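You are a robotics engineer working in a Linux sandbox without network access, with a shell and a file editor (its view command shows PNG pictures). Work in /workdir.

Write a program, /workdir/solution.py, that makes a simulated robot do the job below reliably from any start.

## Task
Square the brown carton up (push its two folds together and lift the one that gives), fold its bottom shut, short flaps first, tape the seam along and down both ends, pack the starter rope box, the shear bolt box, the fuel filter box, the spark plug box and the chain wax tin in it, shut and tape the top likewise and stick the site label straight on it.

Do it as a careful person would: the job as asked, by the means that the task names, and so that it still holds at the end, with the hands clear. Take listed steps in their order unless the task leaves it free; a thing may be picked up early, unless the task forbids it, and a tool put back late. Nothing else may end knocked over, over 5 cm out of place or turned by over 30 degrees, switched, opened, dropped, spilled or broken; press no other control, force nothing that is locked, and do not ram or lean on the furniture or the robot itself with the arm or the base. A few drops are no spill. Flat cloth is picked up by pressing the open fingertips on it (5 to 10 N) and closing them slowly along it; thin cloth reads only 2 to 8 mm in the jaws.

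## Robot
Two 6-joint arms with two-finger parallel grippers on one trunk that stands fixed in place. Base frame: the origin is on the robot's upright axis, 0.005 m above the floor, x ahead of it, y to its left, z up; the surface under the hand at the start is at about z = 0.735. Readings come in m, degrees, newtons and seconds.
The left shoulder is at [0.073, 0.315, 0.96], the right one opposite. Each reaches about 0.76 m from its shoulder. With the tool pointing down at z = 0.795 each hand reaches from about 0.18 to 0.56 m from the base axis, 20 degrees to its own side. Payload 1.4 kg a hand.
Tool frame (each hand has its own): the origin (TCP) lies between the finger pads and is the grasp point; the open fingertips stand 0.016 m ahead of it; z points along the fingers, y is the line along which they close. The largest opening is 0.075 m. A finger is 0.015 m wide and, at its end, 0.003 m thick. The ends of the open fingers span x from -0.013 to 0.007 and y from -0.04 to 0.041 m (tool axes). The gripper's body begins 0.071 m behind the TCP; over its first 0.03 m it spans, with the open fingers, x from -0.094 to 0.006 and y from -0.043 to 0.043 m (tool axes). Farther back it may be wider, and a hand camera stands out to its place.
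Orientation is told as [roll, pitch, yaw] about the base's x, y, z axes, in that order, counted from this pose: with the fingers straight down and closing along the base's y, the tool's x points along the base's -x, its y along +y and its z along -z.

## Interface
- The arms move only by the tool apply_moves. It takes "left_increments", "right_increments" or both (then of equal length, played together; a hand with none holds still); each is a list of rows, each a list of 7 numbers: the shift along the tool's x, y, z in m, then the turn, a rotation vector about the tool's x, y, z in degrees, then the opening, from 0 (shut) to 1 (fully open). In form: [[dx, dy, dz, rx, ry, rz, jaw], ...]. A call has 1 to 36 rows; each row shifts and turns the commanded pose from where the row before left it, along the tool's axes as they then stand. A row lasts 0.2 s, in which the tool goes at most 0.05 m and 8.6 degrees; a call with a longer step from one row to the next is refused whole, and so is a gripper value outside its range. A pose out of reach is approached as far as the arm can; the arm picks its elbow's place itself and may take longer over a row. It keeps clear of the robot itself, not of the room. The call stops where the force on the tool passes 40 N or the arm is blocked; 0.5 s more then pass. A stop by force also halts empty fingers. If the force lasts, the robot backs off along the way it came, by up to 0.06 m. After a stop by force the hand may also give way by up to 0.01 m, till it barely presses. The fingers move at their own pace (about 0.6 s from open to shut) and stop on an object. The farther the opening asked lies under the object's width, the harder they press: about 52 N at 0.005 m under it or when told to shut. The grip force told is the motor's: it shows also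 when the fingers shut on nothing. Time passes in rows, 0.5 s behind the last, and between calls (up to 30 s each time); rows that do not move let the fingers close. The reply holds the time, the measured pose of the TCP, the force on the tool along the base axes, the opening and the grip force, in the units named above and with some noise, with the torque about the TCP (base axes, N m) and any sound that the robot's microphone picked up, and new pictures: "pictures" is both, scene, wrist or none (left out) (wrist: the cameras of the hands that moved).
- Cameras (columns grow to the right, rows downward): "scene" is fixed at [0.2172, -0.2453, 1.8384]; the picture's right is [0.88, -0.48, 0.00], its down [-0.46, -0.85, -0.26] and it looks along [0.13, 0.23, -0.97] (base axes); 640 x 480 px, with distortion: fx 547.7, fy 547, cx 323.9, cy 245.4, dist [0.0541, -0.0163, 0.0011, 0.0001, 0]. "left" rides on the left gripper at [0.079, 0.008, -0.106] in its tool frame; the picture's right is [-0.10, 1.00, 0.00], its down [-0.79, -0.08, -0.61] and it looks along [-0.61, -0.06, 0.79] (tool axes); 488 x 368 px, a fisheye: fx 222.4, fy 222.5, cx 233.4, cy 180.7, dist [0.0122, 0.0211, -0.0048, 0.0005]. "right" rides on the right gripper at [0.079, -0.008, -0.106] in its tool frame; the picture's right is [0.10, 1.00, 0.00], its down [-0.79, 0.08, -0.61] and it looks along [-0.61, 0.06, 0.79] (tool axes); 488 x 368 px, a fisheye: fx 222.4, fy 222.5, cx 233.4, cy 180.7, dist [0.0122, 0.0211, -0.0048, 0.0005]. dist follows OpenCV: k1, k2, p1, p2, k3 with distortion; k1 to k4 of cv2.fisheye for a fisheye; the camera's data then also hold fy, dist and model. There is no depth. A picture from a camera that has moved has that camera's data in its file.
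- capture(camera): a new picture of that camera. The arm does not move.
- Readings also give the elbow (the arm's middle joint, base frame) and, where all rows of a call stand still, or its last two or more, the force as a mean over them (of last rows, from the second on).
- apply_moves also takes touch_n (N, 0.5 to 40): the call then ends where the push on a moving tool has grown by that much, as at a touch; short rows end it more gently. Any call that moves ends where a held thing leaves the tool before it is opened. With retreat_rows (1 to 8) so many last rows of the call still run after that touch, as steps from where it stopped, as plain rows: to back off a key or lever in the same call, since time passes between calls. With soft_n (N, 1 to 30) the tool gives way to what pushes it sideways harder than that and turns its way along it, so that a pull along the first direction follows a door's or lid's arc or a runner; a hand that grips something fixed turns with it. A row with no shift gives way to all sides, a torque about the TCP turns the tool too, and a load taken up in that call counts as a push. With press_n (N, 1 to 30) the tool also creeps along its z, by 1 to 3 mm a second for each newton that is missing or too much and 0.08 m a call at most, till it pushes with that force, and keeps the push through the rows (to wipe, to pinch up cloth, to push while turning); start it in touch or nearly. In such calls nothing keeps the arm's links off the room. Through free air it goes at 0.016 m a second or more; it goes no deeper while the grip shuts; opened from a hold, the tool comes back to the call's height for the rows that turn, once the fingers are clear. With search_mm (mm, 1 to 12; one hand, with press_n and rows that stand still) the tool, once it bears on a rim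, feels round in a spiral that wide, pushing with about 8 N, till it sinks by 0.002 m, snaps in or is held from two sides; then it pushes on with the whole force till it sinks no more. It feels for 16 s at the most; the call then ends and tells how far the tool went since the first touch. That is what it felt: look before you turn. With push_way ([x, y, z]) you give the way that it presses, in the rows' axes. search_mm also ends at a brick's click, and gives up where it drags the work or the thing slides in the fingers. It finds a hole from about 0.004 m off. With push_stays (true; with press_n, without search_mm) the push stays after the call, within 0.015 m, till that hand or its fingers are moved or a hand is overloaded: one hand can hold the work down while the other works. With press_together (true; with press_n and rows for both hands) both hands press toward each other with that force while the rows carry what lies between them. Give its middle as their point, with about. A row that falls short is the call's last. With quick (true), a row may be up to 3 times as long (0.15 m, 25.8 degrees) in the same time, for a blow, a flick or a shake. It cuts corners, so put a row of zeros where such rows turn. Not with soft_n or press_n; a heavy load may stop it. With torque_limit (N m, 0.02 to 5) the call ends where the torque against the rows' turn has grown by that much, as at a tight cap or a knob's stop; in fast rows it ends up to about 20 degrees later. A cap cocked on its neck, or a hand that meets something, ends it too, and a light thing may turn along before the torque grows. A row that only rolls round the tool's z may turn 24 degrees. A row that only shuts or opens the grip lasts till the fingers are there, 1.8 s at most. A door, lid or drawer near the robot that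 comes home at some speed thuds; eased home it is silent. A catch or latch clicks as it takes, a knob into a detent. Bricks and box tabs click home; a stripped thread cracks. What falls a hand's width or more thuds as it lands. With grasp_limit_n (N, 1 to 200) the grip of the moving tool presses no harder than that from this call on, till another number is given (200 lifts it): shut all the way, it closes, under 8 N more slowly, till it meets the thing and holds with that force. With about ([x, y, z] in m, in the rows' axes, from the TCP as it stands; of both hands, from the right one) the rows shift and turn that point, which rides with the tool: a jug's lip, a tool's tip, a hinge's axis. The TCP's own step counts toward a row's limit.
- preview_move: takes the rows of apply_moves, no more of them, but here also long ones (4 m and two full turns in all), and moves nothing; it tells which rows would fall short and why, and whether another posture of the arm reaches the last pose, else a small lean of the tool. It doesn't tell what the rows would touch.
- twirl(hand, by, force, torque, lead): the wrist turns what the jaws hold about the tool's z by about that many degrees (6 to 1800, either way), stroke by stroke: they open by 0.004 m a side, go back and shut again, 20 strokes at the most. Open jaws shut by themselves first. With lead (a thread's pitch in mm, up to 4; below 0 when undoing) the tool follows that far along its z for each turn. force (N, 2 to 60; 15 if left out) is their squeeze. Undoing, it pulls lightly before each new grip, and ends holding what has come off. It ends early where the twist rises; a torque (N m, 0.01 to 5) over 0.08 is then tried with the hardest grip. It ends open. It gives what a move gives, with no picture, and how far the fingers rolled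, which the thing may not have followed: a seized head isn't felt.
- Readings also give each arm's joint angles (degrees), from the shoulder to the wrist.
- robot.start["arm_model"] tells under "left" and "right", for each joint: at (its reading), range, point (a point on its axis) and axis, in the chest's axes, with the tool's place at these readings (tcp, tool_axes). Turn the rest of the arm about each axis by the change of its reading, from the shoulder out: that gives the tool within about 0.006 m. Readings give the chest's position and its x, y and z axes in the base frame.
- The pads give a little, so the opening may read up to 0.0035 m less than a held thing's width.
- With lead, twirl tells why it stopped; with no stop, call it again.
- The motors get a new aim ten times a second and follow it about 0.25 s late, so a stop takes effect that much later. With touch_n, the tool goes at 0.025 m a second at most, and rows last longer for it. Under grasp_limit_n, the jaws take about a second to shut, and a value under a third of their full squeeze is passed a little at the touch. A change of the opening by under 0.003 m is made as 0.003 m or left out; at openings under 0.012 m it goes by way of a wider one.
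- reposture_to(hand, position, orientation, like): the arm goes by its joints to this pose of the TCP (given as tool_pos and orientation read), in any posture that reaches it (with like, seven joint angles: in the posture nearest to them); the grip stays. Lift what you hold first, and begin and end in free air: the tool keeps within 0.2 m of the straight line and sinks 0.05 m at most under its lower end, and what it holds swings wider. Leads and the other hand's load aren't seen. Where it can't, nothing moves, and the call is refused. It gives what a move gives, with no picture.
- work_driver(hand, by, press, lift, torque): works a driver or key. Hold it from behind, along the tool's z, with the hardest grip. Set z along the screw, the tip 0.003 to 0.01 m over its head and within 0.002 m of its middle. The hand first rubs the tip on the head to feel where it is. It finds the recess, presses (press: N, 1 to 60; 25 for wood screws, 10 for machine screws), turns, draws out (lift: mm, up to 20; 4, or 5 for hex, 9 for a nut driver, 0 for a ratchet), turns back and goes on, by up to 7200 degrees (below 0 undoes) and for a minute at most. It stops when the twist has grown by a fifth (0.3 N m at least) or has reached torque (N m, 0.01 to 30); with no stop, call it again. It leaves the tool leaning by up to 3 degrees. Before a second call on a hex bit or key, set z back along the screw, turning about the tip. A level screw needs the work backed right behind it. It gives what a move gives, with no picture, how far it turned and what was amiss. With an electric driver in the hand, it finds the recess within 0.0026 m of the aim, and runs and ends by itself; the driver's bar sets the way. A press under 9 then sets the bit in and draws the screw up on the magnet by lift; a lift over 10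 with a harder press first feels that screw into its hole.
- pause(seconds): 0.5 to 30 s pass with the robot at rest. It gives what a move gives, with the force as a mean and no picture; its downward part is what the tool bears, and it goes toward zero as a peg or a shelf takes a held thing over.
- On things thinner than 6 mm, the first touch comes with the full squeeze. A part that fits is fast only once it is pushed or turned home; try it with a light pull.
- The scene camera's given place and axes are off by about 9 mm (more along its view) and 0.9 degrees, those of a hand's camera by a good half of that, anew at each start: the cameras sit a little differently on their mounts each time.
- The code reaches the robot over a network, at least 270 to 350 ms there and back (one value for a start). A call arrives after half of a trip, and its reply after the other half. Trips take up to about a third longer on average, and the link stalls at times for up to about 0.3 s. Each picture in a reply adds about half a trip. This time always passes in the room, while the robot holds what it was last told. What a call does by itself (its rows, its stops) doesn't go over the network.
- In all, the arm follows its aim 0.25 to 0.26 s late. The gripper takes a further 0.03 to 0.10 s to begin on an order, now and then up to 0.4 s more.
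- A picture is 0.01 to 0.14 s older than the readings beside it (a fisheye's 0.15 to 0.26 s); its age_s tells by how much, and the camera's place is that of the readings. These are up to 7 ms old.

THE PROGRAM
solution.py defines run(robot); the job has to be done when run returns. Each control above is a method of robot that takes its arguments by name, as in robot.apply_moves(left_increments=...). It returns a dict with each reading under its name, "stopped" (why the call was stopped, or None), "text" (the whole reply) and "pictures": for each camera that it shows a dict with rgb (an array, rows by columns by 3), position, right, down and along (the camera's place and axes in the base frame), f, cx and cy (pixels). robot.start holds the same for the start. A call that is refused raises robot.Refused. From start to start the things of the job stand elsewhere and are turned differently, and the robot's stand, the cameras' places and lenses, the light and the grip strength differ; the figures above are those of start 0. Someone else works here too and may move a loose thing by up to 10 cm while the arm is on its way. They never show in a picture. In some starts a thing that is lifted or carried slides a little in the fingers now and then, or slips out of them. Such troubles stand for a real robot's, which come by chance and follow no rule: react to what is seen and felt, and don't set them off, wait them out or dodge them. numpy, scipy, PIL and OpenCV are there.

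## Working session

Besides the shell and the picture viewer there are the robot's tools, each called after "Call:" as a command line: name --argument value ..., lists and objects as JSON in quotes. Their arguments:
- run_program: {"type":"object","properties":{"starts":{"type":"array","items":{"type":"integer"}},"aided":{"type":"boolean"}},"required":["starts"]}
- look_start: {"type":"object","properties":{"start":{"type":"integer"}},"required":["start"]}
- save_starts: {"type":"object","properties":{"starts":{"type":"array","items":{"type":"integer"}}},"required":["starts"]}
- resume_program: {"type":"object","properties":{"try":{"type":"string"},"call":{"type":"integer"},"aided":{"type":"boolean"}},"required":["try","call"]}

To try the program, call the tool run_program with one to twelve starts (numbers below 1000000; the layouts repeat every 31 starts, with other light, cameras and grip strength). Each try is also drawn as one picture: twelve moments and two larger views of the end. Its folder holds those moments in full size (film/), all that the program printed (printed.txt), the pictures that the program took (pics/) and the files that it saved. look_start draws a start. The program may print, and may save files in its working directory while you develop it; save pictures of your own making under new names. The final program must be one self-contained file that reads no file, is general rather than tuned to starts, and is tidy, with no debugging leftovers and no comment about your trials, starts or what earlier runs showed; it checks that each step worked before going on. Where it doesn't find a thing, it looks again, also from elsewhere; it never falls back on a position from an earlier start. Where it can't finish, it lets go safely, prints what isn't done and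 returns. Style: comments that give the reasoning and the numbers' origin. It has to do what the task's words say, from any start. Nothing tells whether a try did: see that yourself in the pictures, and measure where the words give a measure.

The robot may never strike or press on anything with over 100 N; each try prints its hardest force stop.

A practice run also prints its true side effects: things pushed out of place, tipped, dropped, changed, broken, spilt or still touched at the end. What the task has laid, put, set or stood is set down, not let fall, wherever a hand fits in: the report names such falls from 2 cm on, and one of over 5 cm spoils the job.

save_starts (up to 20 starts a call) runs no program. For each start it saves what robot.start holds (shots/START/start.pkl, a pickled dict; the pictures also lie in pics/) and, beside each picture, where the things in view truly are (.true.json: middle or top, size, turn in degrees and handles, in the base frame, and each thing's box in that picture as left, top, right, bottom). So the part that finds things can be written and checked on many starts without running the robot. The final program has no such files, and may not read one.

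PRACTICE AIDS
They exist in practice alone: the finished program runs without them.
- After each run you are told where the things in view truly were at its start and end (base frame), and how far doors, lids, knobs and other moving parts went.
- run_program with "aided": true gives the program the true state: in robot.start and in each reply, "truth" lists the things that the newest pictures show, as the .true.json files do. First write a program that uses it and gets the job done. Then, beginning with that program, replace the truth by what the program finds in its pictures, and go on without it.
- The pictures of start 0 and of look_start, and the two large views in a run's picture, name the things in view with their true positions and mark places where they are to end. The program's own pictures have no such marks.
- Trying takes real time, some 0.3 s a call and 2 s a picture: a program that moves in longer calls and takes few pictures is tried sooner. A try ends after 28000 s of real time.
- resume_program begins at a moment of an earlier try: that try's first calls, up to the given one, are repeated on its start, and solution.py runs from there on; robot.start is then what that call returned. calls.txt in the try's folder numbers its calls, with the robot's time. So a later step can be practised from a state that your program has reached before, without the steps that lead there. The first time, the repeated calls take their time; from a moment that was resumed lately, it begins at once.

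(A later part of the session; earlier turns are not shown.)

```bash
cd /workdir && cat src/i_*.py src/j_*.py
```

```text
# ---------------------------------------------------------------- squaring the carton up

# The carton lies on one long wall. Its left fold stays on the table; the right one rises. Shut
# fingertips hardly slide on card or table, so they land first, push only then, and follow the card.
FLAT = LONG + SHORT + CARD
# As the tube goes over to the left it is slid to the right, so that it stays above where it lay.
SLIDE = 0.085
NEARLY_FLAT = 18  # up to this angle the tube opens only under a hard push
SQUARE_ENOUGH = 77  # from here the short flaps push the walls square as they go down
# A crease springs back by some 50 degrees: from 135 to about square. The stages give the corner's
# angle, the share of the slide, and how hard the right fold is pushed to the left and down.
SQUARING = [(42, 0, 10, 2.8), (55, 0, 7, 2.5), (70, 0, 4.5, 2), (80, 0, 4, 2), (88, 0.4, 3.5, 2),
            (100, 1, 3, 2), (107, 1, 3, 7), (120, 1, 2, 8), *[(145, 1, 1, 9)] * 12, (120, 1, 0, 3), (100, 1, 0, 0)]


def diagonal(corner):
    """From the left fold's hinge to the right one's."""
    return np.array([LONG + SHORT * cos(corner), 0, SHORT * sin(corner)])


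def left_fold(pose, corner=2):
    """A frame on the table under the lying carton's left fold, x to the right and y away."""
    return pose @ shift(-diagonal(corner)[0] / 2)


def off(aim, way, force=NO_FORCE):
    """An aim moved some way; it pushes only if a force is given."""
    return Aim(shift(*way) @ aim.pose, aim.gap, force, aim.at)


def touching(frame, place, attitude, point=FINGERTIP, force=NO_FORCE, gap=0.0):
    """The aim that puts a point of the fingers at a place, all told in a frame."""
    return Aim(frame @ shift(*place - apply(attitude, point)) @ attitude, gap, frame[:3, :3] @ force,
               np.array(point))


def squaring_paths(frame, goal, corner, arm):
    """On the flat carton a push has a lever of only 3 mm to open it, and none at all if it bears on
    the card's outer edges. So each hand pokes its fold with one corner of its tips, tilted such that
    this is as high as the hinge when they stand on the table: 4 mm on the left, 9 mm on the right.
    The right hand is open, so that its other finger can bear down on the tube once it leans over."""
    stages = [(max(angle, corner), between(frame, goal, share), np.array([push, 0, press]))
              for angle, share, push, press in SQUARING]

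    def stopping(pitch, lean):
        def at(there, x, z, force=NO_FORCE):
            return touching(there, [x, 0, z], hand(0 * Z, 103, pitch, lean), [0.006, -0.002, TIP], force)
        # The tips stand on the table while the wall is a ramp; later the hand draws back from it.
        x = -0.004 - CARD * sin(corner)
        return [at(frame, x, 0.08), *[at(frame, x, 0.003)] * 2,
                *(at(there, x, 0.003, push[0] * (X - Z) / 2 - 2 * Z) if angle < 80 else
                  at(there, -0.007 - 0.0024 * max(angle - 100, 0), 0.012, push[0] * X * (angle < 110))
                  for angle, there, push in stages), at(goal, -0.04, 0.07)]

    def pushing(pitch, lean):
        gap = 0.017 / sin(lean) / cos(pitch)  # the upper tip is 17 mm higher than the lower one

        def at(there, angle, x, z=0.0, force=NO_FORCE):
            return touching(there, diagonal(angle) + [x, 0, CARD * (angle < NEARLY_FLAT) + z],
                            hand(0 * Z, 103, pitch, lean), [-0.009, -gap / 2, TIP], force, gap)
        flat = corner < NEARLY_FLAT
        return [at(frame, corner, 0.012, 0.08), at(frame, 2, 0.007) if flat else at(frame, corner, 0.019),
                at(frame, corner, -0.008 * flat),
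                *(at(there, angle, 0, 0, -push) for angle, there, push in stages),
                at(goal, 80, 0.03, 0.05)]

    if arm.side > 0:
        paths = [stopping(pitch, -44) for pitch in (20, 10, 30, 40)]
    else:
        paths = [pushing(*tilt) for tilt in ((32, 24), (34, 17), (29, 30))]
    return [(k / 1000, path) for k, path in enumerate(paths)]


def sliding_paths(start, end, arm):
    """A fingertip grips the card about three times as well as the table does."""
    for pitch, out, far in itertools.product((20, 30, 40, 5), (0.15, 0.11), (-0.03, 0.03)):
        def on(frame, height, force=NO_FORCE):
            return touching(frame, [-out * arm.side, far, 0.013 + height], hand(0 * Z, 90, pitch), force=force)
        drag = 1.2 * unit(change_of(start, end)[:3]) - 2 * Z
        yield abs(pitch - 20) / 1e4 + (0.15 - out) / 50, [
            on(start, 0.09), on(start, 0), on(start, 0, -2 * Z), on(end, 0, drag), on(end, 0), on(end, 0.07)]


def squaring_needs(bench):
    fold = left_fold(np.eye(4))
    return [Need(arm, squaring_paths(fold, fold @ shift(SLIDE), 2, arm)) for arm in bench.arms]


def place_to_square_up(bench):
    """Where the flat carton should lie for both hands to have room at its folds, and one to raise it."""
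    carton, blocks, across = bench.carton, bench.fixtures(), turn(Z, CROSSWISE)
    tube = carton.at(left_fold(across) @ shift(SLIDE + LONG / 2))
    tube.corner = 90
    needs = squaring_needs(bench)
    pinches = [Need(arm, [(cost, carried(inv(across), path[:7]))
                          for cost, path in raising_paths(tube, ahead(tube.pose), arm)]) for arm in bench.arms]

    def room_for(pose):
        # The near flaps may hang over the table's edge, but not the walls.
        spare = standing_room(bench, carton, [pose], overhang=0.055)[0] + 0.005
        if spare > 0:
            spare = min(spare, room_at(pose, needs, blocks) - 0.003)
        return min(spare, max(room_at(pose, [need], blocks) for need in pinches)) if spare > 0 else spare

    changes = itertools.product(np.arange(-5, 6) * 0.02, np.arange(-5, 3) * 0.025, (0, -8, 8))
    return choose([(np.hypot(x, y) / 50 + abs(yaw) / 8000 + 0.004 * bool(x or y or yaw),
                    carton.pose @ placed(x, y, 0, yaw)) for x, y, yaw in changes], room_for,
                  "square the carton up")


def make_room(bench):
    """Put aside what lies round the carton, and slide it to where it can be squared up."""
    carton = bench.carton
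    for _ in range(4):
        pose = place_to_square_up(bench)
        LOG('  slide', change_of(carton.pose, pose)[[0, 1, 5]])
        make_way(bench, [hull(carton, pose, -0.003)], pose, squaring_needs(bench))
        if np.allclose(pose, carton.pose):
            return
        bench.move(bench.reach_for_carton(lambda arm: sliding_paths(carton.pose, pose, arm),
                                        "slide the carton"), speed=0.06)
        carton.pose = pose
        bench.find(carton, bench.look())


def break_open(bench, stop, poke):
    """Push the flat carton's folds together and lift the right one. The card first comes up as one
    stiff plate, and gives at 12 to 20 N. Tells whether it did."""
    left, right = bench.arms
    way = bench.carton.pose[:3, :3]
    bench.move({arm: [arm.aim._replace(force=-3.5 * Z)] for arm in bench.arms})
    poke = off(poke, (right.pose - right.aim.pose)[2, 3] * Z, way @ [-2, 0, -1])
    bench.move({right: [off(poke, 0.015 * way[:, 0]), poke]}, speed=0.02)

    def squeeze(*stages):
        """The left tips bear on the table, whose friction takes half the push."""
        bench.move({left: [stop._replace(force=way @ (force * (X - Z) / 2 - 2 * Z)) for _, force in stages],
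                    right: [off(poke, way @ (fold - flat), -force * way @ unit(fold))
                            for fold, force in stages]}, speed=0.05)
        return norm(left.tip - right.tip)

    flat = diagonal(bench.carton.corner)
    raised = unit(diagonal(36)) * norm(flat)
    rigid = squeeze((flat, 6), (raised, 7))
    gave = any(squeeze((raised, force)) < rigid - 0.008 for force in range(11, 27, 3))
    LOG('gave', gave, norm(bench.right.aim.force), STATE(bench))
    if not gave:
        squeeze((raised, 7), (flat, 6), (flat, 0))
    return gave


def square_up(bench):
    """Open the tube, and bend it so far past square that it springs back to square."""
    carton = bench.carton
    if carton.corner < AJAR:
        make_room(bench)
    goal = left_fold(carton.pose, carton.corner) @ shift(SLIDE * (carton.corner < 45))
    paths = bench.reach_for_carton(
        lambda arm: squaring_paths(left_fold(carton.pose, carton.corner), goal, carton.corner, arm),
        "square the carton up")
    bench.move({arm: path[:2] for arm, path in paths.items()}, speed=0.06, grasp_limit_n=200)
    flat = carton.corner < NEARLY_FLAT
    if not flat or break_open(bench, *(path[2] for path in paths.values())):
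        bench.move({arm: path[2 + flat:] for arm, path in paths.items()}, speed=0.06)
        carton.corner, carton.pose = 85, goal @ shift(diagonal(85)[0] / 2)
    else:
        bench.move({arm: path[1::-1] for arm, path in paths.items()}, speed=0.06)
    bench.find(carton, bench.look())
    if carton.corner < SQUARE_ENOUGH:
        raise Failed("the carton does not stay square")


# ---------------------------------------------------------------- moving the carton

# Each piece of work wants the carton at a spot of its own: with its long side pointing away from
# the robot, or across. A need is an arm's choice of paths for that work, in the carton's frame.
LENGTHWISE, CROSSWISE = 0, -90
Need = namedtuple("Need", "arm options load", defaults=(Load(),))
ENOUGH = 0.008
MOVE_COST = 0.01  # so much more room is worth moving the carton for


def turned_to(pose, yaw, period=180):
    """Of the poses that differ by half turns, or by quarter turns, the one nearest to a yaw."""
    return pose @ turn(Z, period * round((yaw - yaw_of(pose)) / period))


def ahead(pose):
    return turned_to(pose, 0, 90)


def options_at(spot, need):
    return [(cost, carried(spot, path)) for cost, path in need.options]


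def room_at(spot, needs, blocks):
    spare = AMPLE
    for need in needs:
        if spare > 0:
            spare = min(spare, best_room(need.arm, options_at(spot, need), blocks, need.load))
    return spare


def with_later(spare, spot, later, blocks):
    """Needs that could be met elsewhere count only once there is enough room for the others."""
    return min(spare, max(room_at(spot, later, blocks), 0) + ENOUGH) if spare > ENOUGH else spare


def make_way(bench, keep_out, spot=np.eye(4), needs=(), things=None):
    """Put aside the loose things that lie in some blocks or leave no room for some needs."""
    staying = bench.fixtures()
    swept = [each for need in needs for each in swept_by(
        need.arm, best_path(need.arm, options_at(spot, need), staying, need.load) or [], need.load)]
    least = min(room_at(spot, needs, staying), ENOUGH)
    for thing in things or bench.loose:
        if thing.pose is None:
            continue
        if (distance_to(keep_out, balls_on(thing.blocks())) < ENOUGH
                or room_at(spot, needs, staying + thing.blocks()) < least):
            LOG('  park', thing.name)
            persist(put, bench, thing, parking_places(bench, thing, keep_out + swept))
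        staying += thing.blocks()


def hull(carton, pose, margin):
    at, half = block(*carton.boxes[0], pose)
    return at, half + margin


def standing_room(bench, carton, poses, keep_free=(), overhang=0.02):
    """The room round the carton at each of some poses; it may overhang the table by a little."""
    around = moved(np.array(poses), balls_on([block(*carton.boxes[0])]))
    return np.minimum(distance_to([*bench.fixtures(), *keep_free], around) - 0.005,
                      bench.on_table(around).min(1) + overhang)


def spots_for(bench, carton, yaw, keep_free=()):
    """Where the carton can stand. A spot costs more the farther off and the tighter it is, and for
    each loose thing that lies there."""
    spots = np.array([placed(x, y, 0, yaw + turned) for x in np.arange(0.28, 0.57, 0.02)
                      for y in np.arange(-0.3, 0.31, 0.025) for turned in range(-36, 37, 6)])
    spare = standing_room(bench, carton, spots, keep_free)
    spots, spare = spots[spare > 0.005], spare[spare > 0.005]
    costs = (np.maximum(AMPLE - spare, 0) + norm((spots - carton.pose)[:, :3, 3]) / 60
             + np.abs(wrap(yaw_of(spots) - yaw)) / 3e4)
    for thing in bench.loose:
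        if thing.pose is not None:
            costs += (0.004 if thing is bench.gun else 0.002) * (distance_to([hull(carton, np.eye(4), 0.05)],
                                          moved(inv(spots), balls_on(thing.blocks()))) < 0)
    return list(zip(costs, spots))


def pinch_flap(bench, arm, path, grip):
    """Go to a path's second aim and shut the jaws on a flap there. Returns the rest of the path."""
    bench.move({arm: path[:2]}, speed=0.08)
    DBG('astride')
    bench.move({arm: [path[1]._replace(gap=0)]}, grasp_limit_n=grip)
    DBG('pinched')
    if not 0.001 < arm.gap < path[1].gap - 0.025:
        bench.move({arm: [path[1]] * 3 + path[:1]}, speed=0.08)
        raise Failed("the fingers missed the flap")
    return path[2:]


def rolling(carton, goal, angles):
    """The frames of the carton's far lower edge as it is tipped over that and drawn to a goal."""
    start = ahead(carton.pose)
    far = apply(inv(start) @ carton.pose, carton.faces)[..., 0].max()
    return np.array([between(start @ shift(far), goal @ shift(-carton.body[2, 3]), np.interp(angle, [15, 75], [0, 1]))
                     @ turn(Y, angle) @ shift(-far) for angle in angles])


def raising_paths(carton, goal, arm):
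    """A hand pinches the lying carton's upper flap and swings it up. It cannot come in level, so
    its jaws grip lightly, and close as the flap turns in line with them."""
    edge = shift(-HEIGHT / 2 - FLAP, -SHORT / 2 * cos(carton.corner), 2 * carton.body[2, 3] - CARD / 2)
    angles = np.array([0, 0, 0, 0, 10, 20, 32, 45, 57, 68, 79, 90, 90, 90, 90, 90, 90])
    rolled = rolling(carton, goal, angles) @ edge
    rolled[0] = rolled[0] @ shift(-0.04)
    rolled[2:-5, 2, 3] += 0.004
    rolled[-1, 2, 3] += 0.055
    for dip in (35, 45, 55):
        askew = np.maximum(dip - angles, 0)
        across = 0.026 * sin(askew) / cos(askew)  # how much of the opening the flap takes up
        frames = rolled @ turn(Y, askew - 90) @ np.array([shift(width / 2) for width in across])
        gaps = [across[0] + 0.037] * 2 + [0] * 11 + [0.04] * 4
        for pitch, along in itertools.product((25, 40, 10, 50), (0, 0.035, -0.035)):
            yield (dip - 35) / 3000 + abs(pitch - 25) / 1e4 + abs(along) / 20, list(map(
                Aim, frames @ hand([0, along, -0.026], -90 * arm.side, pitch), gaps))


def astride(hinge, arm, place, push, pitch, lean, gap):
    """Open jaws that push inward and down with the outer pad; the fingers' shells would slip."""
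    return touching(hinge, place * [1, arm.side, 1], turn(X, -arm.side * lean) @ hand(0 * Z, 0, pitch),
                    [0.006, arm.side * gap / 2, TIP], [0, -arm.side * push[0], -push[1]], gap)


def clasping_paths(frames, arm):
    """Both hands hold the carton between their outer pads, just under its upper edges, and take the
    point between them through some frames. Under a squeeze of 9 N the soft wrists would buckle."""
    # How far the pads are out and up from where they hold, and the squeeze.
    closing = [(0.012, 0.06, 0), (0.012, 0, 0), (0, 0, 0)]
    stages = [*((frames[0], *stage) for stage in closing), *((frame, 0, 0, 5) for frame in frames),
              *((frames[-1], *stage) for stage in closing[::-1])]
    for pitch, lean in itertools.product((15, 28, 3, 40), (48, 57)):
        yield abs(pitch - 15) / 1e4 + (lean - 48) / 3000, [
            astride(frame, arm, np.array([0, SHORT / 2 + CARD + out, up]), (squeeze, -0.1 * squeeze), pitch, lean, OPENING)
            for frame, out, up, squeeze in stages]


def tipping_paths(carton, goal, arm):
    """Lifted by its near upper corner, the standing carton swings under that by its own weight.
    It is then let down over the edge that is lowest."""
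    corner = np.array([-LONG / 2 - CARD + 0.022, 0, carton.top[2, 3] + CARD - 0.022])
    start, edge = ahead(carton.pose) @ shift(*corner), goal @ shift(-carton.body[2, 3])
    return clasping_paths([start, start, *(
        edge @ shift(*apply(turn(Y, angle), corner - (LONG / 2 + CARD) * X) + lift * Z)
        for angle, lift in ((54, 0.004), (63, 0.002), (72, 0), (81, 0), (90, -0.002), (90, -0.002)))], arm)


def tipping_needs(bench, carton, goal=None):
    """What each hand has to do to tip the carton, about where it is or toward a goal."""
    paths_for = tipping_paths if carton.stands else raising_paths
    return [Need(arm, list(paths_for(carton, ahead(carton.pose if goal is None else goal), arm)))
            for arm in bench.arms]


def tip_over(bench, yaw, later=()):
    """Roll the carton a quarter turn away from the robot: both hands lay it down, one raises it."""
    carton, blocks = bench.carton, bench.fixtures()
    tipped = carton.tipped(ahead(carton.pose))
    raising = tipping_needs(bench, tipped.at(np.eye(4)))

    def needs_for(spot, arms):
        return [need for need in tipping_needs(bench, carton, spot) if need.arm in arms]

    def room_for(plan):
        spare = room_at(np.eye(4), needs_for(*plan), blocks)
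        if spare > 0 and carton.stands:
            return min(spare, max(room_at(plan[0], [need], blocks) for need in raising))
        return with_later(spare, plan[0], later, blocks)

    plans = [(cost + abs(change[5]) / 1e4, (spot, arms)) for cost, spot in spots_for(bench, tipped, yaw)
             for change in [change_of(ahead(carton.pose), ahead(spot))] if norm(change[:2]) < 0.16 and abs(change[5]) < 25
             for arms in ([bench.arms] if carton.stands else zip(bench.arms))]
    spot, arms = choose(plans, room_for, "tip the carton")
    LOG('  tip', spot[:2, 3], int(yaw_of(spot)), [arm.name for arm in arms], room_for((spot, arms)))
    make_way(bench, [hull(carton, carton.pose, 0), hull(tipped, spot, 0.025)], needs=needs_for(spot, arms))
    paths = bench.reach_for_carton(lambda arm: needs_for(spot, [arm])[0].options, "tip the carton", arms)
    if not carton.stands:
        paths = {arm: pinch_flap(bench, arm, path, 10) for arm, path in paths.items()}
    try:
        bench.move(paths, speed=0.07)
    except Failed as trouble:
        print(f"While tipping the carton, {trouble}.")
        recover(bench)
    if not bench.carton_became(carton.tipped(ahead(spot))):
        raise Failed("the carton did not tip over")


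def way_to(bench, goal):
    """Poses that lead the standing carton to a goal, if need be in a bow round what is fixed."""
    carton, shares = bench.carton, np.linspace(0, 1, 9)
    straight = [between(carton.pose, goal, share) for share in shares]
    ways = [(np.hypot(x, y) / 20, [shift(x * sin(180 * share), y * sin(180 * share)) @ pose
                                   for share, pose in zip(shares, straight)])
            for x, y in itertools.product((0, -0.025, 0.025, -0.05, 0.05), repeat=2)]
    return rate(ways, lambda way: standing_room(bench, carton, way[1:], overhang=0.07).min() + 0.005).option


def turning_paths(tops, sides):
    """A hand pinches an upright long flap and takes the carton's top through some poses."""
    for side, along, back, pitch in itertools.product(sides, (0, 0.03, -0.03), (0, 180), (25, 10, 40)):
        grasp = hand([along, side * (SHORT + CARD) / 2, 0.04], back, pitch)
        first, last = tops[0] @ grasp, tops[-1] @ grasp
        yield abs(along) / 20 + abs(pitch - 25) / 1e4, [
            Aim(shift(z=0.09) @ first, 0.04), Aim(first, 0.04),
            *(Aim(shift(z=0.004) @ top @ grasp, 0) for top in tops),
            Aim(last, 0), *[Aim(last, 0.04)] * 3, Aim(shift(z=0.08) @ last, 0.04)]


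def drag_toward(bench, goal, sides):
    """Take the standing carton by a long flap, as far toward a goal as one grasp will go."""
    carton = bench.carton
    ways = list(filter(None, (way_to(bench, goal @ turn(Z, half)) for half in (0, 180))))

    def best(blocks):
        options = [(cost + abs(change_of(way[0], way[-1])[5]) / 1e4 + extra, (arm, path, way[:count]))
                   for way in ways for count, extra in ((9, 0), (7, 0.01), (5, 0.011), (3, 0.02))
                   for cost, path in turning_paths([pose @ shift(z=carton.top[2, 3])
                                                    for pose in [carton.pose, *way[1:count]]], sides)
                   for arm in bench.free_arms()]
        return choose(options, lambda option: room(*option[:2], blocks), "turn the carton")

    arm, path, way = best(bench.fixtures())
    ways = [way]
    make_way(bench, [hull(carton, pose, 0.01) for pose in way[1:]] + [hull(carton, goal, 0.02)])
    (arm, path), = bench.reach_for(carton, lambda: dict([best(bench.obstacles(carton))[:2]])).items()
    rest = pinch_flap(bench, arm, path, 30)
    try:
        bench.move({arm: rest}, speed=0.08)
    finally:
        carton.pose = upright(arm.pose @ inv(path[1].pose) @ carton.pose)
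    bench.find(carton, bench.look())


def lift_to(bench, goal):
    """Once its long flaps are folded, both hands carry the carton."""
    carton = bench.carton
    way = needed(way_to(bench, turned_to(goal, yaw_of(carton.pose))), "carry the carton")
    make_way(bench, [hull(carton, pose, 0.015) for pose in way[1:]])
    bench.move(bench.reach_for_carton(
        lambda arm: clasping_paths([ahead(pose) @ shift(z=carton.top[2, 3] - 0.014)
                                    for pose in [carton.pose, *way[1:]]], arm), "carry the carton"), speed=0.06)
    carton.pose = way[-1]
    bench.find(carton, bench.look())


def bring(bench, yaw, needs, later=(), keep_free=()):
    """Get the standing carton to a spot that suits some needs, and if it can later ones too."""
    carton, blocks = bench.carton, bench.fixtures()

    def room_for(spot):
        return with_later(room_at(spot, needs, blocks), spot, later, blocks)

    for moves in range(6):
        here = turned_to(carton.pose, yaw)
        spots = [(cost + MOVE_COST * (1 + moves / 2), spot) for cost, spot in spots_for(bench, carton, yaw, keep_free)]
        if abs(wrap(yaw_of(here) - yaw)) < 42 and standing_room(bench, carton, [here], keep_free)[0] > -0.005:
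            spots.append((0, here))
        spot = choose(spots, room_for, "work at the carton")
        LOG('  spot', spot[:2, 3], int(yaw_of(spot)), room_for(spot), 'here' if spot is here else '')
        if spot is here:
            return make_way(bench, [], here, needs)
        for thing in filter(None, [arm.load.thing for arm in bench.arms]):
            put(bench, thing, parking_places(bench, thing, [hull(carton, spot, 0.03)]))
        sides = [side for side in (1, -1) if carton.flaps[1 + side] < 25]
        if sides:
            drag_toward(bench, spot, sides)
        else:
            lift_to(bench, spot)
    raise Failed("the carton does not get to where the hands can work at it")
```

```bash
cd /workdir && cat src/k_*.py src/l_*.py src/m_*.py src/n_*.py src/z_*.py
```

```text
# ---------------------------------------------------------------- folding the flaps

WAY_BACK = 6  # so many of a path's last aims let the flap rise again
HALF_FOLDED = 48  # where a flap comes to rest that has been pushed level


def hinge_of(top, flap, arm):
    """The frame in the hinge of a flap that is on an arm's side; odd ones are short."""
    return top @ (shift(0, arm.side * LONG / 2, -CARD) if flap % 2 else shift(y=arm.side * SHORT / 2))


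def fold_stages(flap):
    """The flap's angle, the push (a crease takes about 1.8 N m a metre), and how far the fingertip
    is out and up from where it pushes."""
    push = 4.5 if flap % 2 else 7
    return [(0, 0, 0.012, 0.06), (0, 0, 0.012, 0), (0, 0, 0, 0), (4, push / 2, 0, 0),
            *((angle, push, 0, 0) for angle in range(15, 91, 15)), (91, 1.3 * push, 0, 0),
            (75, push / 3, 0, 0), (60, 0, 0, 0), (45, 0, 0, 0), (35, 0, 0.004, 0), (25, 0, 0.012, 0),
            (15, 0, 0.012, 0.06)]


def folding_paths(top, flap, arm):
    for pitch, lean in itertools.product((15, 28, 3), (30, 40)):
        yield abs(pitch - 15) / 1e4 + (lean - 30) / 3000, [
            astride(hinge_of(top, flap, arm), arm, apply(turn(X, angle), [0, CARD + out, 0.056]) + up * Z,
                    (push * cos(angle), push * sin(max(angle, 20))), pitch, lean, 0.036)
            for angle, push, out, up in fold_stages(flap)]


def backing_paths(top, flap, arm, folded):
    """The other hand takes the push: low on its own flap, or on the wall once that flap is folded."""
    height, rise, gap, leans = (-0.014, 1, OPENING, (48, 57)) if folded else (0.02, 1.5, 0.05, (20, 28))
    for pitch, lean in itertools.product((15, 28, 3), leans):
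        yield abs(pitch - 15) / 1e4 + (lean - leans[0]) / 3000, [
            astride(hinge_of(top, flap, arm), arm, np.array([0, CARD + out, height + rise * up]),
                    (push * cos(angle), 0), pitch, lean, gap) for angle, push, out, up in fold_stages(flap)]


def overfolding_paths(top, arm):
    """Bent right down into the carton, the short flaps spring back to level. The fingers are shut
    and have their straight side toward the hinge."""
    for yaw in (90, 82, 74):
        def at(angle, force, out=0.0):
            pitch = np.interp(angle, [61, 90, 140, 155], [46, 36, 23, 16])
            flap = hinge_of(top, 1, arm) @ turn(X, arm.side * angle)
            tip = apply(flap, [0, arm.side * (CARD + out + 0.0075 * abs(cos(pitch + angle))), 0.054])
            return Aim(hand(tip, yaw_of(top) - arm.side * yaw, pitch), 0, -arm.side * force * flap[:3, 1])
        yield (90 - yaw) / 3000, [
            at(35, 0, 0.06), at(42, 0), at(55, 2), *(at(angle, 4.5) for angle in (70, 85, 100, 120, 140, 155)),
            at(140, 1), at(120, 0), at(100, 0), at(75, 0), at(50, 0, 0.03), at(35, 0, 0.06)]


def flap_needs(bench, height, short):
    """The left flap goes first."""
    top = placed(0, 0, height, 90 * short)
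    return [Need(arm, list(paths)) for arm in bench.arms for paths in
            [folding_paths(top, short, arm), backing_paths(top, short, arm, arm is bench.left),
             overfolding_paths(top, arm)][:2 + short]]


def push_flaps(bench, paths_for, flaps, angle):
    """Follow paths after which some flaps should rest at an angle. Held down for some seconds, a
    crease springs back less. Returns views of the carton."""
    carton = bench.carton
    paths = bench.reach_for_carton(paths_for, "fold the flaps")
    bench.move({arm: path[:-WAY_BACK] for arm, path in paths.items()}, speed=0.055, rest=25)
    LOG('  folded', STATE(bench), TRUE())
    short_by = max(arm.miss[2] for arm in paths)
    bench.move({arm: path[-WAY_BACK:] for arm, path in paths.items()}, speed=0.06)
    if short_by > 0.025:
        raise Failed("a flap did not give")
    carton.flaps[flaps] = angle
    views = bench.views_of(carton.body[:3, 3], bench.arms)
    bench.find(carton, views)
    return views


def fold_flaps(bench):
    """Push the flaps on both sides level, one after the other: pushed at once, only the weaker of
    them would give. Returns their numbers."""
    carton = bench.carton
    flaps = [(round(yaw_of(inv(carton.pose) @ ahead(carton.pose)) / 90) + 1 + arm.side) % 4 for arm in bench.arms]
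    for worker, flap in zip(bench.arms, flaps):
        def paths_for(arm):
            top = ahead(carton.top)
            return (folding_paths(top, flap, arm) if arm is worker else
                    backing_paths(top, flap, arm, carton.flaps[flap ^ 2] > HALF_FOLDED / 2))
        if carton.flaps[flap] < HALF_FOLDED - 12:
            views = push_flaps(bench, paths_for, flap, HALF_FOLDED)
            unfolded = carton.at(carton.pose)
            unfolded.flaps[flap] = 0
            stands = coloured(views, "card", *(apply(carton.pose, each.faces) for each in (unfolded, carton)))
            LOG('  stands', stands)
            if stands > 0.3:
                carton.become(unfolded)
                raise Failed("a flap still stands")
    return flaps


# ---------------------------------------------------------------- taping

TAB = 0.046  # the leaflet shows the tape about this far down each end
Stroke = namedtuple("Stroke", "start far_wall onto_top first_part along round_edge near_wall cut away")
# The gun's slant from the upright has to keep its side plate off the far edge, which a skew helps,
# and its blade and roll off the near one. With cost: the slants at both walls, and the skew.
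GUN_TILTS = [((far - 12) / 1500 + (48 - near) / 2000, (far, near, skew))
             for far, skew in ((12, 8), (15, 11), (18, 14)) for near in (48, 43)]


def stroke_for(top, seat, far, near, skew):
    """The roller's way up the far wall, along the seam and down the near wall, where the gun is
    tilted until the blade bites. Pushing round a corner, it would slip back; so it goes free there."""
    def at(x, z, slant, yaw=0.0, push=(0, 0)):
        attitude = turn(Z, yaw) @ turn(X, 90) @ turn(Z, slant - 90) @ inv(seat)
        return touching(top, [x, 0, z], attitude, apply(seat, ROLLER), [push[0], 0, push[1]], None)

    wall, level = LONG / 2 + CARD + ROLLER_RADIUS, CARD + ROLLER_RADIUS - 0.002
    over = 22 + (far - 12) * 1.5
    return Stroke(
        [at(wall + 0.012, 0.045, over + 5, -skew), at(wall + 0.016, 0, far + 6, -skew),
         at(wall + 0.014, -TAB, far + 3, -skew), at(wall - 0.002, -TAB, far, -skew),
         *[at(wall - 0.002, -TAB, far, -skew, (-6.5, 0))] * 2],
        [at(wall - 0.002, -0.025, far + 1, -skew, (-6.5, 0)), at(wall - 0.002, -0.005, far + 5, -skew, (-6, 0)),
         at(wall, 0.006, far + 8, -skew / 2), at(wall, level + 0.012, over + 6)],
        [at(0.099, level + 0.012, over + 2), at(0.098, level, over + 2),
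         *[at(0.098, level, over + 2, 0, (0, -5))] * 2],
        [at(0.055, level, over - 2, 0, (0, -10)), at(0.062, level, over - 2)],
        [at(0.055, level, over - 2, 0, (0, -10)), at(-0.095, level, near, 0, (0, -10))],
        [at(-0.104, level, near, 0, (0, -8)), at(-0.104, level, near),
         at(-wall - 0.01, level + 0.004, near), at(-wall - 0.01, -0.018, near),
         *[at(-wall, -0.018, near, 0, (2, 0))] * 2],
        [at(-wall, -0.012, near, 0, (4.5, 0)), at(-wall, -TAB, near, 0, (5, 0))],
        [at(-wall, -TAB, 34, 0, (5, 0)), at(-wall - 0.005, -TAB - 0.003, 22, 0, (4, 0))],
        [at(-wall - 0.005, -TAB, 22), at(-wall - 0.03, -TAB, 22), at(-wall - 0.025, 0.04, 32)])


def shutting_paths(top):
    """The open fingers land on both long flaps and close as they press them down."""
    for yaw, pitch in itertools.product((-40, -30, -50), (40, 32, 48)):
        def at(angle, force, height=0.0):
            y, z = apply(turn(X, angle), [0, CARD, 0.06])[1:]
            gap = min((SHORT + 2 * y - 0.003) / cos(yaw), OPENING)
            return touching(top, [-0.052, 0, z + height - 0.003], hand(0 * Z, yaw, pitch), [0.006, 0, TIP], -force * Z, gap)
        yield (abs(yaw + 40) + abs(pitch - 40)) / 5000, [
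            at(48, 0, 0.05), at(48, 0), *(at(angle, (angle - 48) / 4) for angle in range(55, 91, 7)), at(90, 17)]


def steadying_paths(top):
    """A fingertip bears on the taped part of the left flap."""
    for yaw, pitch in itertools.product((-75, -60, -90, -45), (38, 48, 28)):
        def at(height, force=0):
            return touching(top, [0.04, 0.045, CARD + height - 0.003], hand(0 * Z, yaw, pitch), [0.006, 0, TIP], -force * Z)
        yield (abs(yaw + 75) + abs(pitch - 38)) / 5000, [off(at(0.05), 0.05 * top[:3, 1]), at(0.02), at(0), at(0, 12)]


def stroke_paths(top, seat):
    return [(cost, sum(stroke_for(top, seat, *tilt), [])) for cost, tilt in GUN_TILTS]


def taping_needs(bench, height):
    top, load = shift(z=height), bench.gun.as_load(Gun.grasp(), np.eye(4))
    return [Need(bench.right, stroke_paths(top, load.seat), load),
            Need(bench.left, list(shutting_paths(top))), Need(bench.left, list(steadying_paths(top)))]


def seam_is_covered(carton, view):
    """The tape is a much deeper brown than the card beside it. Where it shines that fades little by
    little; at a gap it ends at once."""
    points = [[(x, y, CARD) for x in np.linspace(-0.1, 0.1, 11)] for y in (-0.048, -0.012, 0.012, 0.048)]
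    pixels = view.project(apply(carton.top, points))
    blue = np.log(sample(cv2.blur(view.rgb[..., 2], (3, 3)), pixels) + 1.0)
    deeper = (blue[[0, 3]].mean(0) - blue[1:3].min(0))[sample(unhidden(view), pixels).all(0)]
    LOG('  seam', (100 * deeper).astype(int))
    return (np.abs(deeper) > 0.3).any() and (np.abs(np.diff(deeper)) < 0.45).all()


def tape_seam(bench):
    """The left hand holds the flaps shut and the carton still while the right one runs the gun."""
    left, right = bench.arms
    carton = bench.carton
    needs = taping_needs(bench, carton.top[2, 3])
    if room_at(ahead(carton.pose), needs, bench.fixtures()) <= 0:
        bring(bench, LENGTHWISE, needs)
    make_way(bench, [], ahead(carton.pose), needs, bench.goods)
    blocks = bench.obstacles(carton, bench.gun)
    take_for(bench, bench.gun, lambda load: best_room(right, stroke_paths(ahead(carton.top), load.seat), blocks, load))

    def gun_tilt():
        return choose(GUN_TILTS, lambda tilt: room(right, sum(stroke_for(ahead(carton.top), right.load.seat, *tilt), []), blocks),
                      "run the tape gun")

    shut = bench.reach_for(carton, lambda: {
        left: choose_path(left, shutting_paths(ahead(carton.top)), blocks, "hold the flaps shut"),
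        right: stroke_for(ahead(carton.top), right.load.seat, *gun_tilt()).start})[left]
    gauge(bench, right)
    top, tilt = ahead(carton.top), gun_tilt()
    steady = choose_path(left, steadying_paths(top), blocks, "hold the carton")

    def roll(*parts, feel=0 * Z):
        """Do parts of the stroke. Where they end against the carton, that tells its place."""
        nonlocal top
        stroke = stroke_for(top, right.load.seat, *tilt)
        reply = bench.move({right: [aim for part in parts for aim in getattr(stroke, part)]}, speed=0.045)
        LOG('  ', parts[0], reply["heard"].count("rip"), "snap" in reply["heard"], STATE(bench, [right]))
        if right.miss[2] > 0.018 and feel[0]:  # the roller has landed on the edge instead of passing it
            out = -0.02 * unit(right.aim.force)
            bench.move({right: [off(right.aim, out / 2 + right.miss[2] * Z), off(right.aim, out), *[right.aim] * 2]}, speed=0.045)
        if norm(right.miss) > 0.022:
            raise Failed("the tape gun is held up")
        top = top @ shift(*feel * (right.miss @ top[:3, :3]))
        return reply["heard"]

    bench.move({left: shut}, speed=0.05, grasp_limit_n=200)
    LOG('   shut', tilt, STATE(bench, [left]), TRUE())
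    top = shift(*left.miss[:2] * (not carton.taped)) @ top  # by the flaps it drags the carton along
    # The tape rips as it comes off the roll, and snaps where it parts.
    first = roll("start", feel=X) + roll("far_wall")
    middle = roll("onto_top", feel=Z) + roll("first_part")
    if "rip" in middle:
        carton.become(carton.shut())
    way_out = [(0, 0, 0), (-0.005, 0, 0.013), (-0.015, 0.1, 0.02)]
    bench.move({left: [*(off(shut[-1], top[:3, :3] @ way) for way in way_out), steady[0]]})
    middle += roll("along")
    bench.move({left: steady}, speed=0.06)
    last = roll("round_edge", feel=X) + roll("near_wall")
    end = roll("cut", "away")
    bench.move({left: steady[::-1]})
    views = bench.views_of(top[:3, 3], [left], 0.3, 15)
    bench.find(carton, views)
    if min(first.count("rip"), last.count("rip")) < 2 or "snap" in middle + last or "snap" not in end:
        raise Failed("the tape has not run from end to end in one piece")
    if not seam_is_covered(carton, views[0]):
        raise Failed("a part of the seam is bare")


def lay_gun_down(bench, anywhere):
    """Back to where it lay, give or take a little; for the time being, another place will do."""
    gun = bench.gun
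    places = [(np.hypot(x, y) / 5, gun.home @ shift(x, y)) for x, y in itertools.product((0, -0.015, 0.015), repeat=2)]
    if not anywhere and standing_room(bench, bench.carton, [bench.carton.pose], gun.blocks_at_home())[0] < -0.015:
        bring(bench, LENGTHWISE, [], label_needs(bench, bench.carton.top[2, 3]), gun.blocks_at_home())
    if anywhere:
        places += [(cost + AMPLE, pose) for cost, pose in
                   parking_places(bench, gun, [hull(bench.carton, bench.carton.pose, 0.03)])]
    put(bench, gun, places)
    astray = change_of(gun.home, gun.pose)
    if not anywhere and (norm(astray[:3]) > 0.033 or norm(astray[3:]) > 18):
        raise Failed("the tape gun is not back in its place")


# ---------------------------------------------------------------- packing

# The short flaps sweep both ends of the carton, so everything goes lengthwise into its middle: the
# bolts on the rope at the far wall, the tin on the filter, the plug at the near wall. For each: its
# place across the carton, the height of its foot, and the lean that keeps the wedge of the fingers
# off what is beside them. A leaning box is set on one edge and settles as the jaws open.
SLOTS = {"starter rope box": (0.044, 0, 22), "shear bolt box": (0.049, 0.024, 21),
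         "fuel filter box": (-0.051, 0, -22), "spark plug box": (-0.007, 0, 5),
         "chain wax tin": (-0.015, 0.038, -5)}
FLOOR = 1.5 * CARD  # one layer of flaps in the middle, two at the ends


def packing_paths(spot, load):
    """Down through the middle of the carton, and over to the thing's place only near the end.
    High up, the wrist cannot point straight down."""
    good = load.thing
    across, foot, lean = SLOTS[good.name]
    foot += FLOOR + good.width / 2 * abs(sin(lean))
    for half, along, away in itertools.product((0, 180), (0, -0.003, 0.003, -0.006, 0.006), (0, 0.7)):
        yield abs(along) / 2, [
            Aim(spot @ shift(along, across * share, foot + height) @ turn(X, lean * share + away * pitch)
                @ turn(Z, half) @ inv(load.seat) @ turn(Y, -pitch), good.width + 0.007)
            for height, share, pitch in ((0.21 - foot, 0, 20), (0.11 - foot, 0, 7), (0.045, 1, 0),
                                         (0.008, 1, 0), (0, 1, 0))]


def packing_needs(goods):
    loads = [good.as_load(good.grasp(), np.eye(4)) for good in goods]
    return [Need(load.thing.arm, [option for option in packing_paths(np.eye(4), load) if not option[0]], load)
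            for load in loads]


def pack(bench, good):
    arm, carton = good.arm, bench.carton

    def best_for(load, brush=0.012):
        """The upright flaps give way, so the hand may brush them."""
        return rate(packing_paths(turned_to(carton.pose, CROSSWISE), load),
                    lambda path: min(room(arm, path, bench.fixtures(), load),
                                     room(arm, path, carton.blocks(), load) + brush))

    if good.pose is None or not carton.holds(good.pose):
        if not arm.load.thing:
            bring(bench, CROSSWISE, packing_needs([good]),
                  packing_needs(bench.goods[bench.goods.index(good) + 1:]) + flap_needs(bench, carton.top[2, 3], True))
        # Jaws that lean against a box's sides would tilt it.
        take_for(bench, good, lambda load: best_for(load, 0.005).score if abs(load.seat[1, 1]) > 0.999 else -1)
        bench.reach_for(carton, lambda: {arm: held(needed(best_for(arm.load).option, f"pack the {good.name}"))})
        gauge(bench, arm)
        set_down(bench, arm, needed(best_for(arm.load).option, f"pack the {good.name}"))
        DBG('packed')
        LOG(INSIDE(bench))
        if not carton.holds(good.pose):
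            raise Failed(f"the {good.name} is not in the carton")
    good.pose = None


# ---------------------------------------------------------------- the label

# The label is pinched by its faces, at the end that stands out of the feeder. The fingers dip by a
# little more than their wedge, so that they can bring that end down on the carton; the rest of the
# label then hangs at HANG degrees. The hand may be turned in the label's plane and lie on either side.
PINCH, DIP, HANG = -0.043, 30, 43
LABEL_GRIPS = [(abs(yaw) / 6000, turn(Y, DIP) @ hand(0 * Z, yaw - roll, 0, roll))
               for yaw in (15, 0, -15, -30, -45, -60) for roll in (90, -90)]
# The leaflet shows it in the middle of a long flap; out of reach, another place on the top will do.
LABEL_PLACES = [(np.hypot(x, y) / 8, shift(x, 0.03 - y, CARD)) for x in (0, 0.04, -0.04, 0.02, -0.02) for y in (0, 0.03)]


def peeling_path(label, grip):
    return [Aim(label.pose @ shift(PINCH + x, 0, z - 0.003) @ grip, gap) for x, z, gap in (
        (-0.04, 0.03, 0.03), (-0.03, 0, 0.03), (0, 0, 0.03), (-0.03, 0, 0), (-0.04, 0.03, 0), (-0.04, 0.11, 0))]


def laying_path(place, grip):
    """The label's far end lands first and the rest is swung down about it; the fingers draw out."""
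    def at(angle, gap=0.0, x=0.0, y=0.0, z=0.0):
        return Aim(place @ shift(LABEL_HALF[0] + x, y, z) @ turn(Y, angle) @ shift(PINCH - LABEL_HALF[0])
                   @ turn(Y, -angle) @ grip, gap)
    return [at(HANG, z=0.05), *(at(angle) for angle in (HANG, 30, 17, 5)),
            *[at(5, 0.012, z=0.004)] * 3, at(5, 0.012, -0.032, 0, 0.006), at(5, 0.012, -0.032, 0.1, 0.03)]


def dabbing_paths(place, spots):
    """Two fingertips press on each of some spots."""
    for yaw, pitch in itertools.product((80, 65, 95, 50), (30, 40, 50)):
        def at(x, y, z, force=0):
            return touching(place, [x, y, z - 0.003], hand(0 * Z, yaw, pitch), [0.006, 0, TIP], -force * Z, 0.019)
        yield abs(yaw - 80) / 5000 + (pitch - 30) / 5000, [
            at(*spots[0], 0.05),
            *(at(*spot, *how) for spot in spots for how in ((0.012, 0), (0, 0), (0, 6), (0, 6), (0, 0), (0.012, 0))),
            at(*spots[-1], 0.05)]


def label_grips(bench, blocks):
    return [(cost + AMPLE - min(spare, AMPLE), grip) for cost, grip in LABEL_GRIPS
            for spare in [room(bench.left, peeling_path(bench.label, grip), blocks, Load())] if spare > 0]


def label_needs(bench, height, places=LABEL_PLACES[:1]):
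    grips = label_grips(bench, bench.obstacles(bench.label, bench.carton, *bench.loose))
    return [Need(bench.left, [(cost + extra, laying_path(shift(z=height) @ place, grip))
                              for cost, grip in grips for extra, place in places]),
            Need(bench.right, list(dabbing_paths(shift(z=height), [(0.08, 0.05)])))]


def stick_label(bench):
    left, right = bench.arms
    carton, label = bench.carton, bench.label

    def best_place(grip):
        return rate(LABEL_PLACES, lambda place: room(left, laying_path(ahead(carton.top) @ place, grip),
                                                     bench.obstacles(carton), Load()))

    if not left.load.blocks:
        bench.loose = []  # the gun is back in its place
        bring(bench, LENGTHWISE, label_needs(bench, carton.top[2, 3], LABEL_PLACES[:6:2]))
        grip = choose(label_grips(bench, bench.obstacles(label)), lambda grip: best_place(grip).room, "take the label")
        path = bench.reach_for(label, lambda: {left: peeling_path(label, grip)})[left]
        bench.move({left: path[:3]}, speed=0.05)
        bench.move({left: [path[2]._replace(gap=0)]}, grasp_limit_n=20)
        bench.move({left: path[3:]}, speed=0.04)
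        if coloured(bench.look([left]), "white", apply(label.pose, sheet(0, 0.05, -0.03, 0.03))) > 0.5:
            raise Failed("the label is still on the feeder")
        hanging = [block(0, 0.1, -0.04, 0.04, -0.01, 0.01, inv(grip) @ turn(Y, HANG))]
        left.load = Load(seat=inv(grip), blocks=hanging, balls=balls_on(hanging))
        DBG('peeled')
    grip = inv(left.load.seat)
    place = needed(best_place(grip).option, "lay the label")
    bench.find(carton, bench.views_of(carton.top[:3, 3], [right], 0.33, 15))
    lay = bench.reach_for(carton, lambda: {left: laying_path(ahead(carton.top) @ place, grip)})[left]
    place = ahead(carton.top) @ place
    bench.move({left: lay[:5]}, speed=0.05)
    left.load = Load()
    # The right hand holds the label's middle down while the left one comes off its glue.
    spots = [(0.038, 0), (0, 0), *itertools.product((-0.038, 0, 0.038), (0, -0.024, 0.024))]
    dabs = choose_path(right, dabbing_paths(place, spots), bench.obstacles(carton), "press the label on")
    bench.travel({right: dabs[0]})
    bench.move({right: dabs[:11]}, speed=0.05)
    bench.move({left: lay[5:]}, speed=0.04)
    bench.move({right: dabs[11:]}, speed=0.05)
    views = bench.views_of(place[:3, 3], bench.arms, 0.33)
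    bench.find(carton, views)
    found = fit(views, lambda v: {"white": apply(place @ placed(v[0], v[1], 0, v[2]), LABEL_SHEET)}, [0, 0, 0],
                [0.02, 0.02, 10], FROM_AFAR)
    LOG('  label', found, wrap(yaw_of(place) + found.values[2] - yaw_of(carton.pose), 90), G.truth.get('site label'))
    if found.match < 0.5 or abs(wrap(yaw_of(place) + found.values[2] - yaw_of(carton.pose), 90)) > 6:
        print("The label is not seen straight on the carton.")


# ---------------------------------------------------------------- the job

def stand_up(bench):
    if not bench.carton.stands:
        if bench.carton.corner < SQUARE_ENOUGH:
            square_up(bench)
        tip_over(bench, CROSSWISE, later=flap_needs(bench, FLAP + HEIGHT, True))


def fold_short_flaps(bench):
    bring(bench, CROSSWISE, flap_needs(bench, bench.carton.top[2, 3], True))
    push_flaps(bench, lambda arm: overfolding_paths(ahead(bench.carton.top), arm), fold_flaps(bench), 92)


def fold_long_flaps(bench, last):
    """At a spot that suits the taping too, and if it can what comes after that."""
    height = bench.carton.top[2, 3]
    bring(bench, LENGTHWISE, taping_needs(bench, height) + flap_needs(bench, height, False),
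          label_needs(bench, height) if last else tipping_needs(bench, bench.carton.at(np.eye(4)).shut()),
          bench.gun.blocks_at_home() * last)
    fold_flaps(bench)


def turn_over(bench):
    carton = bench.carton
    if carton.taped and carton.stands:
        bring(bench, LENGTHWISE, tipping_needs(bench, carton.at(np.eye(4))))
        tip_over(bench, LENGTHWISE)
    if not carton.stands:
        tip_over(bench, LENGTHWISE)


def stand_clear(bench):
    bench.travel({arm: Aim(arm.links(SURVEY[2])[-1], 0.03) for arm in bench.arms})


STEPS = [("look round", Bench.survey),
         ("square the carton up", square_up),
         ("stand it on end", stand_up),
         ("fold the bottom's short flaps", fold_short_flaps),
         ("fold the bottom's long flaps", fold_long_flaps, False),
         ("tape the bottom", tape_seam),
         ("lay the tape gun down", lay_gun_down, True),
         ("turn the carton over", turn_over),
         *((f"pack the {name}", lambda bench, k: pack(bench, bench.goods[k]), k) for k, name in enumerate(GOODS)),
         ("fold the top's short flaps", fold_short_flaps),
         ("fold the top's long flaps", fold_long_flaps, True),
         ("tape the top", tape_seam),
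         ("put the tape gun back", lay_gun_down, False),
         ("stick the label on", stick_label),
         ("take the hands away", stand_clear)]


def run(robot):
    bench = Bench(robot)
    for k, (_, step, *arguments) in enumerate(STEPS):
        try:
            persist(step, bench, *arguments)
        except Failed as trouble:
            print(f"Giving up, since {trouble}. Not done:", "; ".join(name for name, *_ in STEPS[k:]))
            return
```

```bash
cd /workdir && rm -rf /tmp/src_bak15 && cp -r src /tmp/src_bak15 && cat dev/sub.py && cat dev/dall.sh && cat dev/dry.py && cat dev/sm.py && cat dev/mk.py
```

```text
import glob
def sub(f,a,b,n=1):
    f=f if '/' in f or '.' in f else glob.glob('/workdir/src/%s_*.py'%f)[0]
    s=open(f).read(); assert a in s,(f,a); assert n!=1 or s.count(a)==1,('many',f,a); open(f,'w').write(s.replace(a,b))
def cut(f,a,b,new):
    f=glob.glob('/workdir/src/%s_*.py'%f)[0];s=open(f).read();i=s.index(a);j=s.index(b,i+1) if b else len(s);old=s[i:j];open(f,'w').write(s[:i]+new+s[j:]);return old
# dry-run benches (args; default all) in 2 processes -> /tmp/dry/N.txt
mkdir -p /tmp/dry; export OMP_NUM_THREADS=1 OPENBLAS_NUM_THREADS=1
echo ${@:-$(seq 0 30)} | tr ' ' '\n' | xargs -P 2 -I{} sh -c 'python3 /workdir/dev/dry.py {} > /tmp/dry/{}.txt 2>&1'
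for n in ${@:-$(seq 0 30)}; do echo "$n: $(grep -E 'park|regrasp' /tmp/dry/$n.txt | awk '{printf "%s:%s ",substr($1,1,1),$3}') $(grep -c apart /tmp/dry/$n.txt | sed 's/^0$//') $(grep -o 'calls.*' /tmp/dry/$n.txt) $(grep -oE '[0-9]+:[2-9][0-9]s|[0-9]+:[0-9]{3}s' /tmp/dry/$n.txt | tr '\n' ' ') $(grep -E 'FAIL|Error' /tmp/dry/$n.txt | cut -c1-170)"; done
# dry.py BENCH|RUN_START:K [last]  : dry run of STEPS
exec(open('/workdir/dev/env.py').read())
import traceback
V=os.environ.get('V')
def LOG(*a):
    if V or a[0].strip() in('park','regrasp','slide'): print('     ',*a)
for src in sys.argv[1].split(','):
    k0=int(src.split(':')[1]) if ':' in src else 1
    b=watch(dry(state(src.split(':')[0],k0) if ':' in src else fake_bench(int(src))));out=[];print('#',src);G.n=0
    for k,(n,f,*a) in list(enumerate(STEPS))[k0:int(sys.argv[2]) if len(sys.argv)>2 else 99]:
        t=time.time();p=b.carton.pose
        try: f(b,*a)
        except Failed as e:
            print('FAIL',k,n,e,' <- '.join('%s:%d'%(x.name,x.lineno) for x in traceback.extract_tb(e.__traceback__)[:0:-1]));freeze(b,'/tmp/dryfail.pkl');cv2.imwrite('/workdir/v/a.png',topview(b));break
        out.append('%d:%.0fs'%(k,time.time()-t)+('' if np.allclose(p,b.carton.pose) else '(%.2f %.2f %d)'%(*b.carton.pose[:2,3],yaw_of(b.carton.pose))))
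        if V: print(out[-1])
    print(' '.join(out),'calls',G.n,'secs',b.rows//5,flush=True)
# sm.py [run] : one line per start
import sys,glob,re,os
r=sys.argv[1] if len(sys.argv)>1 else sorted(os.listdir('/workdir/runs'))[-1][:3]
for d in sorted(glob.glob('/workdir/runs/%03d_start*'%int(r)),key=lambda d:int(d.split('start')[1])):
    out=[];step='';last=''
    if not os.path.exists(d+'/log.txt'): print(d[-11:],open(d+'/printed.txt').read());continue
    for l in open(d+'/log.txt'):
        m=re.match(r'== (\w+) .*?#(\d+) t=(\d+)',l) or re.match(r'== (END) #(\d+) t=(\d+)',l)
        if m: step='[%s#%s]'%m.groups()[:2]; e=step+' t'+m[3] if m[1]=='END' else None;step=step*(not e)
        elif 'FAILED' in l: e='!'+l.split('FAILED ')[1].strip().replace('the ','')+';'
        elif re.match(r'  (park|regrasp) ',l): e=l.split()[0][0]+':'+l.split()[2]
        elif l.startswith('  spot') and 'here' not in l: e='mv'
        elif 'thud' in l: e='THUD'+l.split()[1]
        elif 'Error' in l: e=l.strip()
        else: e=None
        if e: out.append(step+e);step=''
    print(d.split('/')[-1].replace('start',''),' '.join(out))
# mk.py [from=RUN_startS:STEP] [stop=K] [dbg=N] [x=extra.py]  -> solution.py (dev build)
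import sys,glob,pickle
A=dict(a.split('=') for a in sys.argv[1:]);C={k:int(v) for k,v in A.items() if k in('stop','dbg','split')}
if 'cams' in A: C['cams']=A['cams']
if 'from' in A:
    r,k=A['from'].split(':');r,s=r.split('_');d=glob.glob('/workdir/runs/%03d_start%s'%(int(r),s))[0];C['src']=d+'/state%02d.pkl'%int(k);C['first']=int(A.get('first',k))
    print('resume',d.split('/')[-1],pickle.load(open(C['src'],'rb'))[1]['n'])
s=''.join(open(f).read() for f in sorted(glob.glob('/workdir/src/*.py')))+'\nCFG=%r\n'%C+open('/workdir/dev/freeze.py').read()+open('/workdir/dev/hook.py').read()+(open(A['x']).read() if 'x' in A else '')
compile(s,'solution.py','exec');open('/workdir/solution.py','w').write(s)
```

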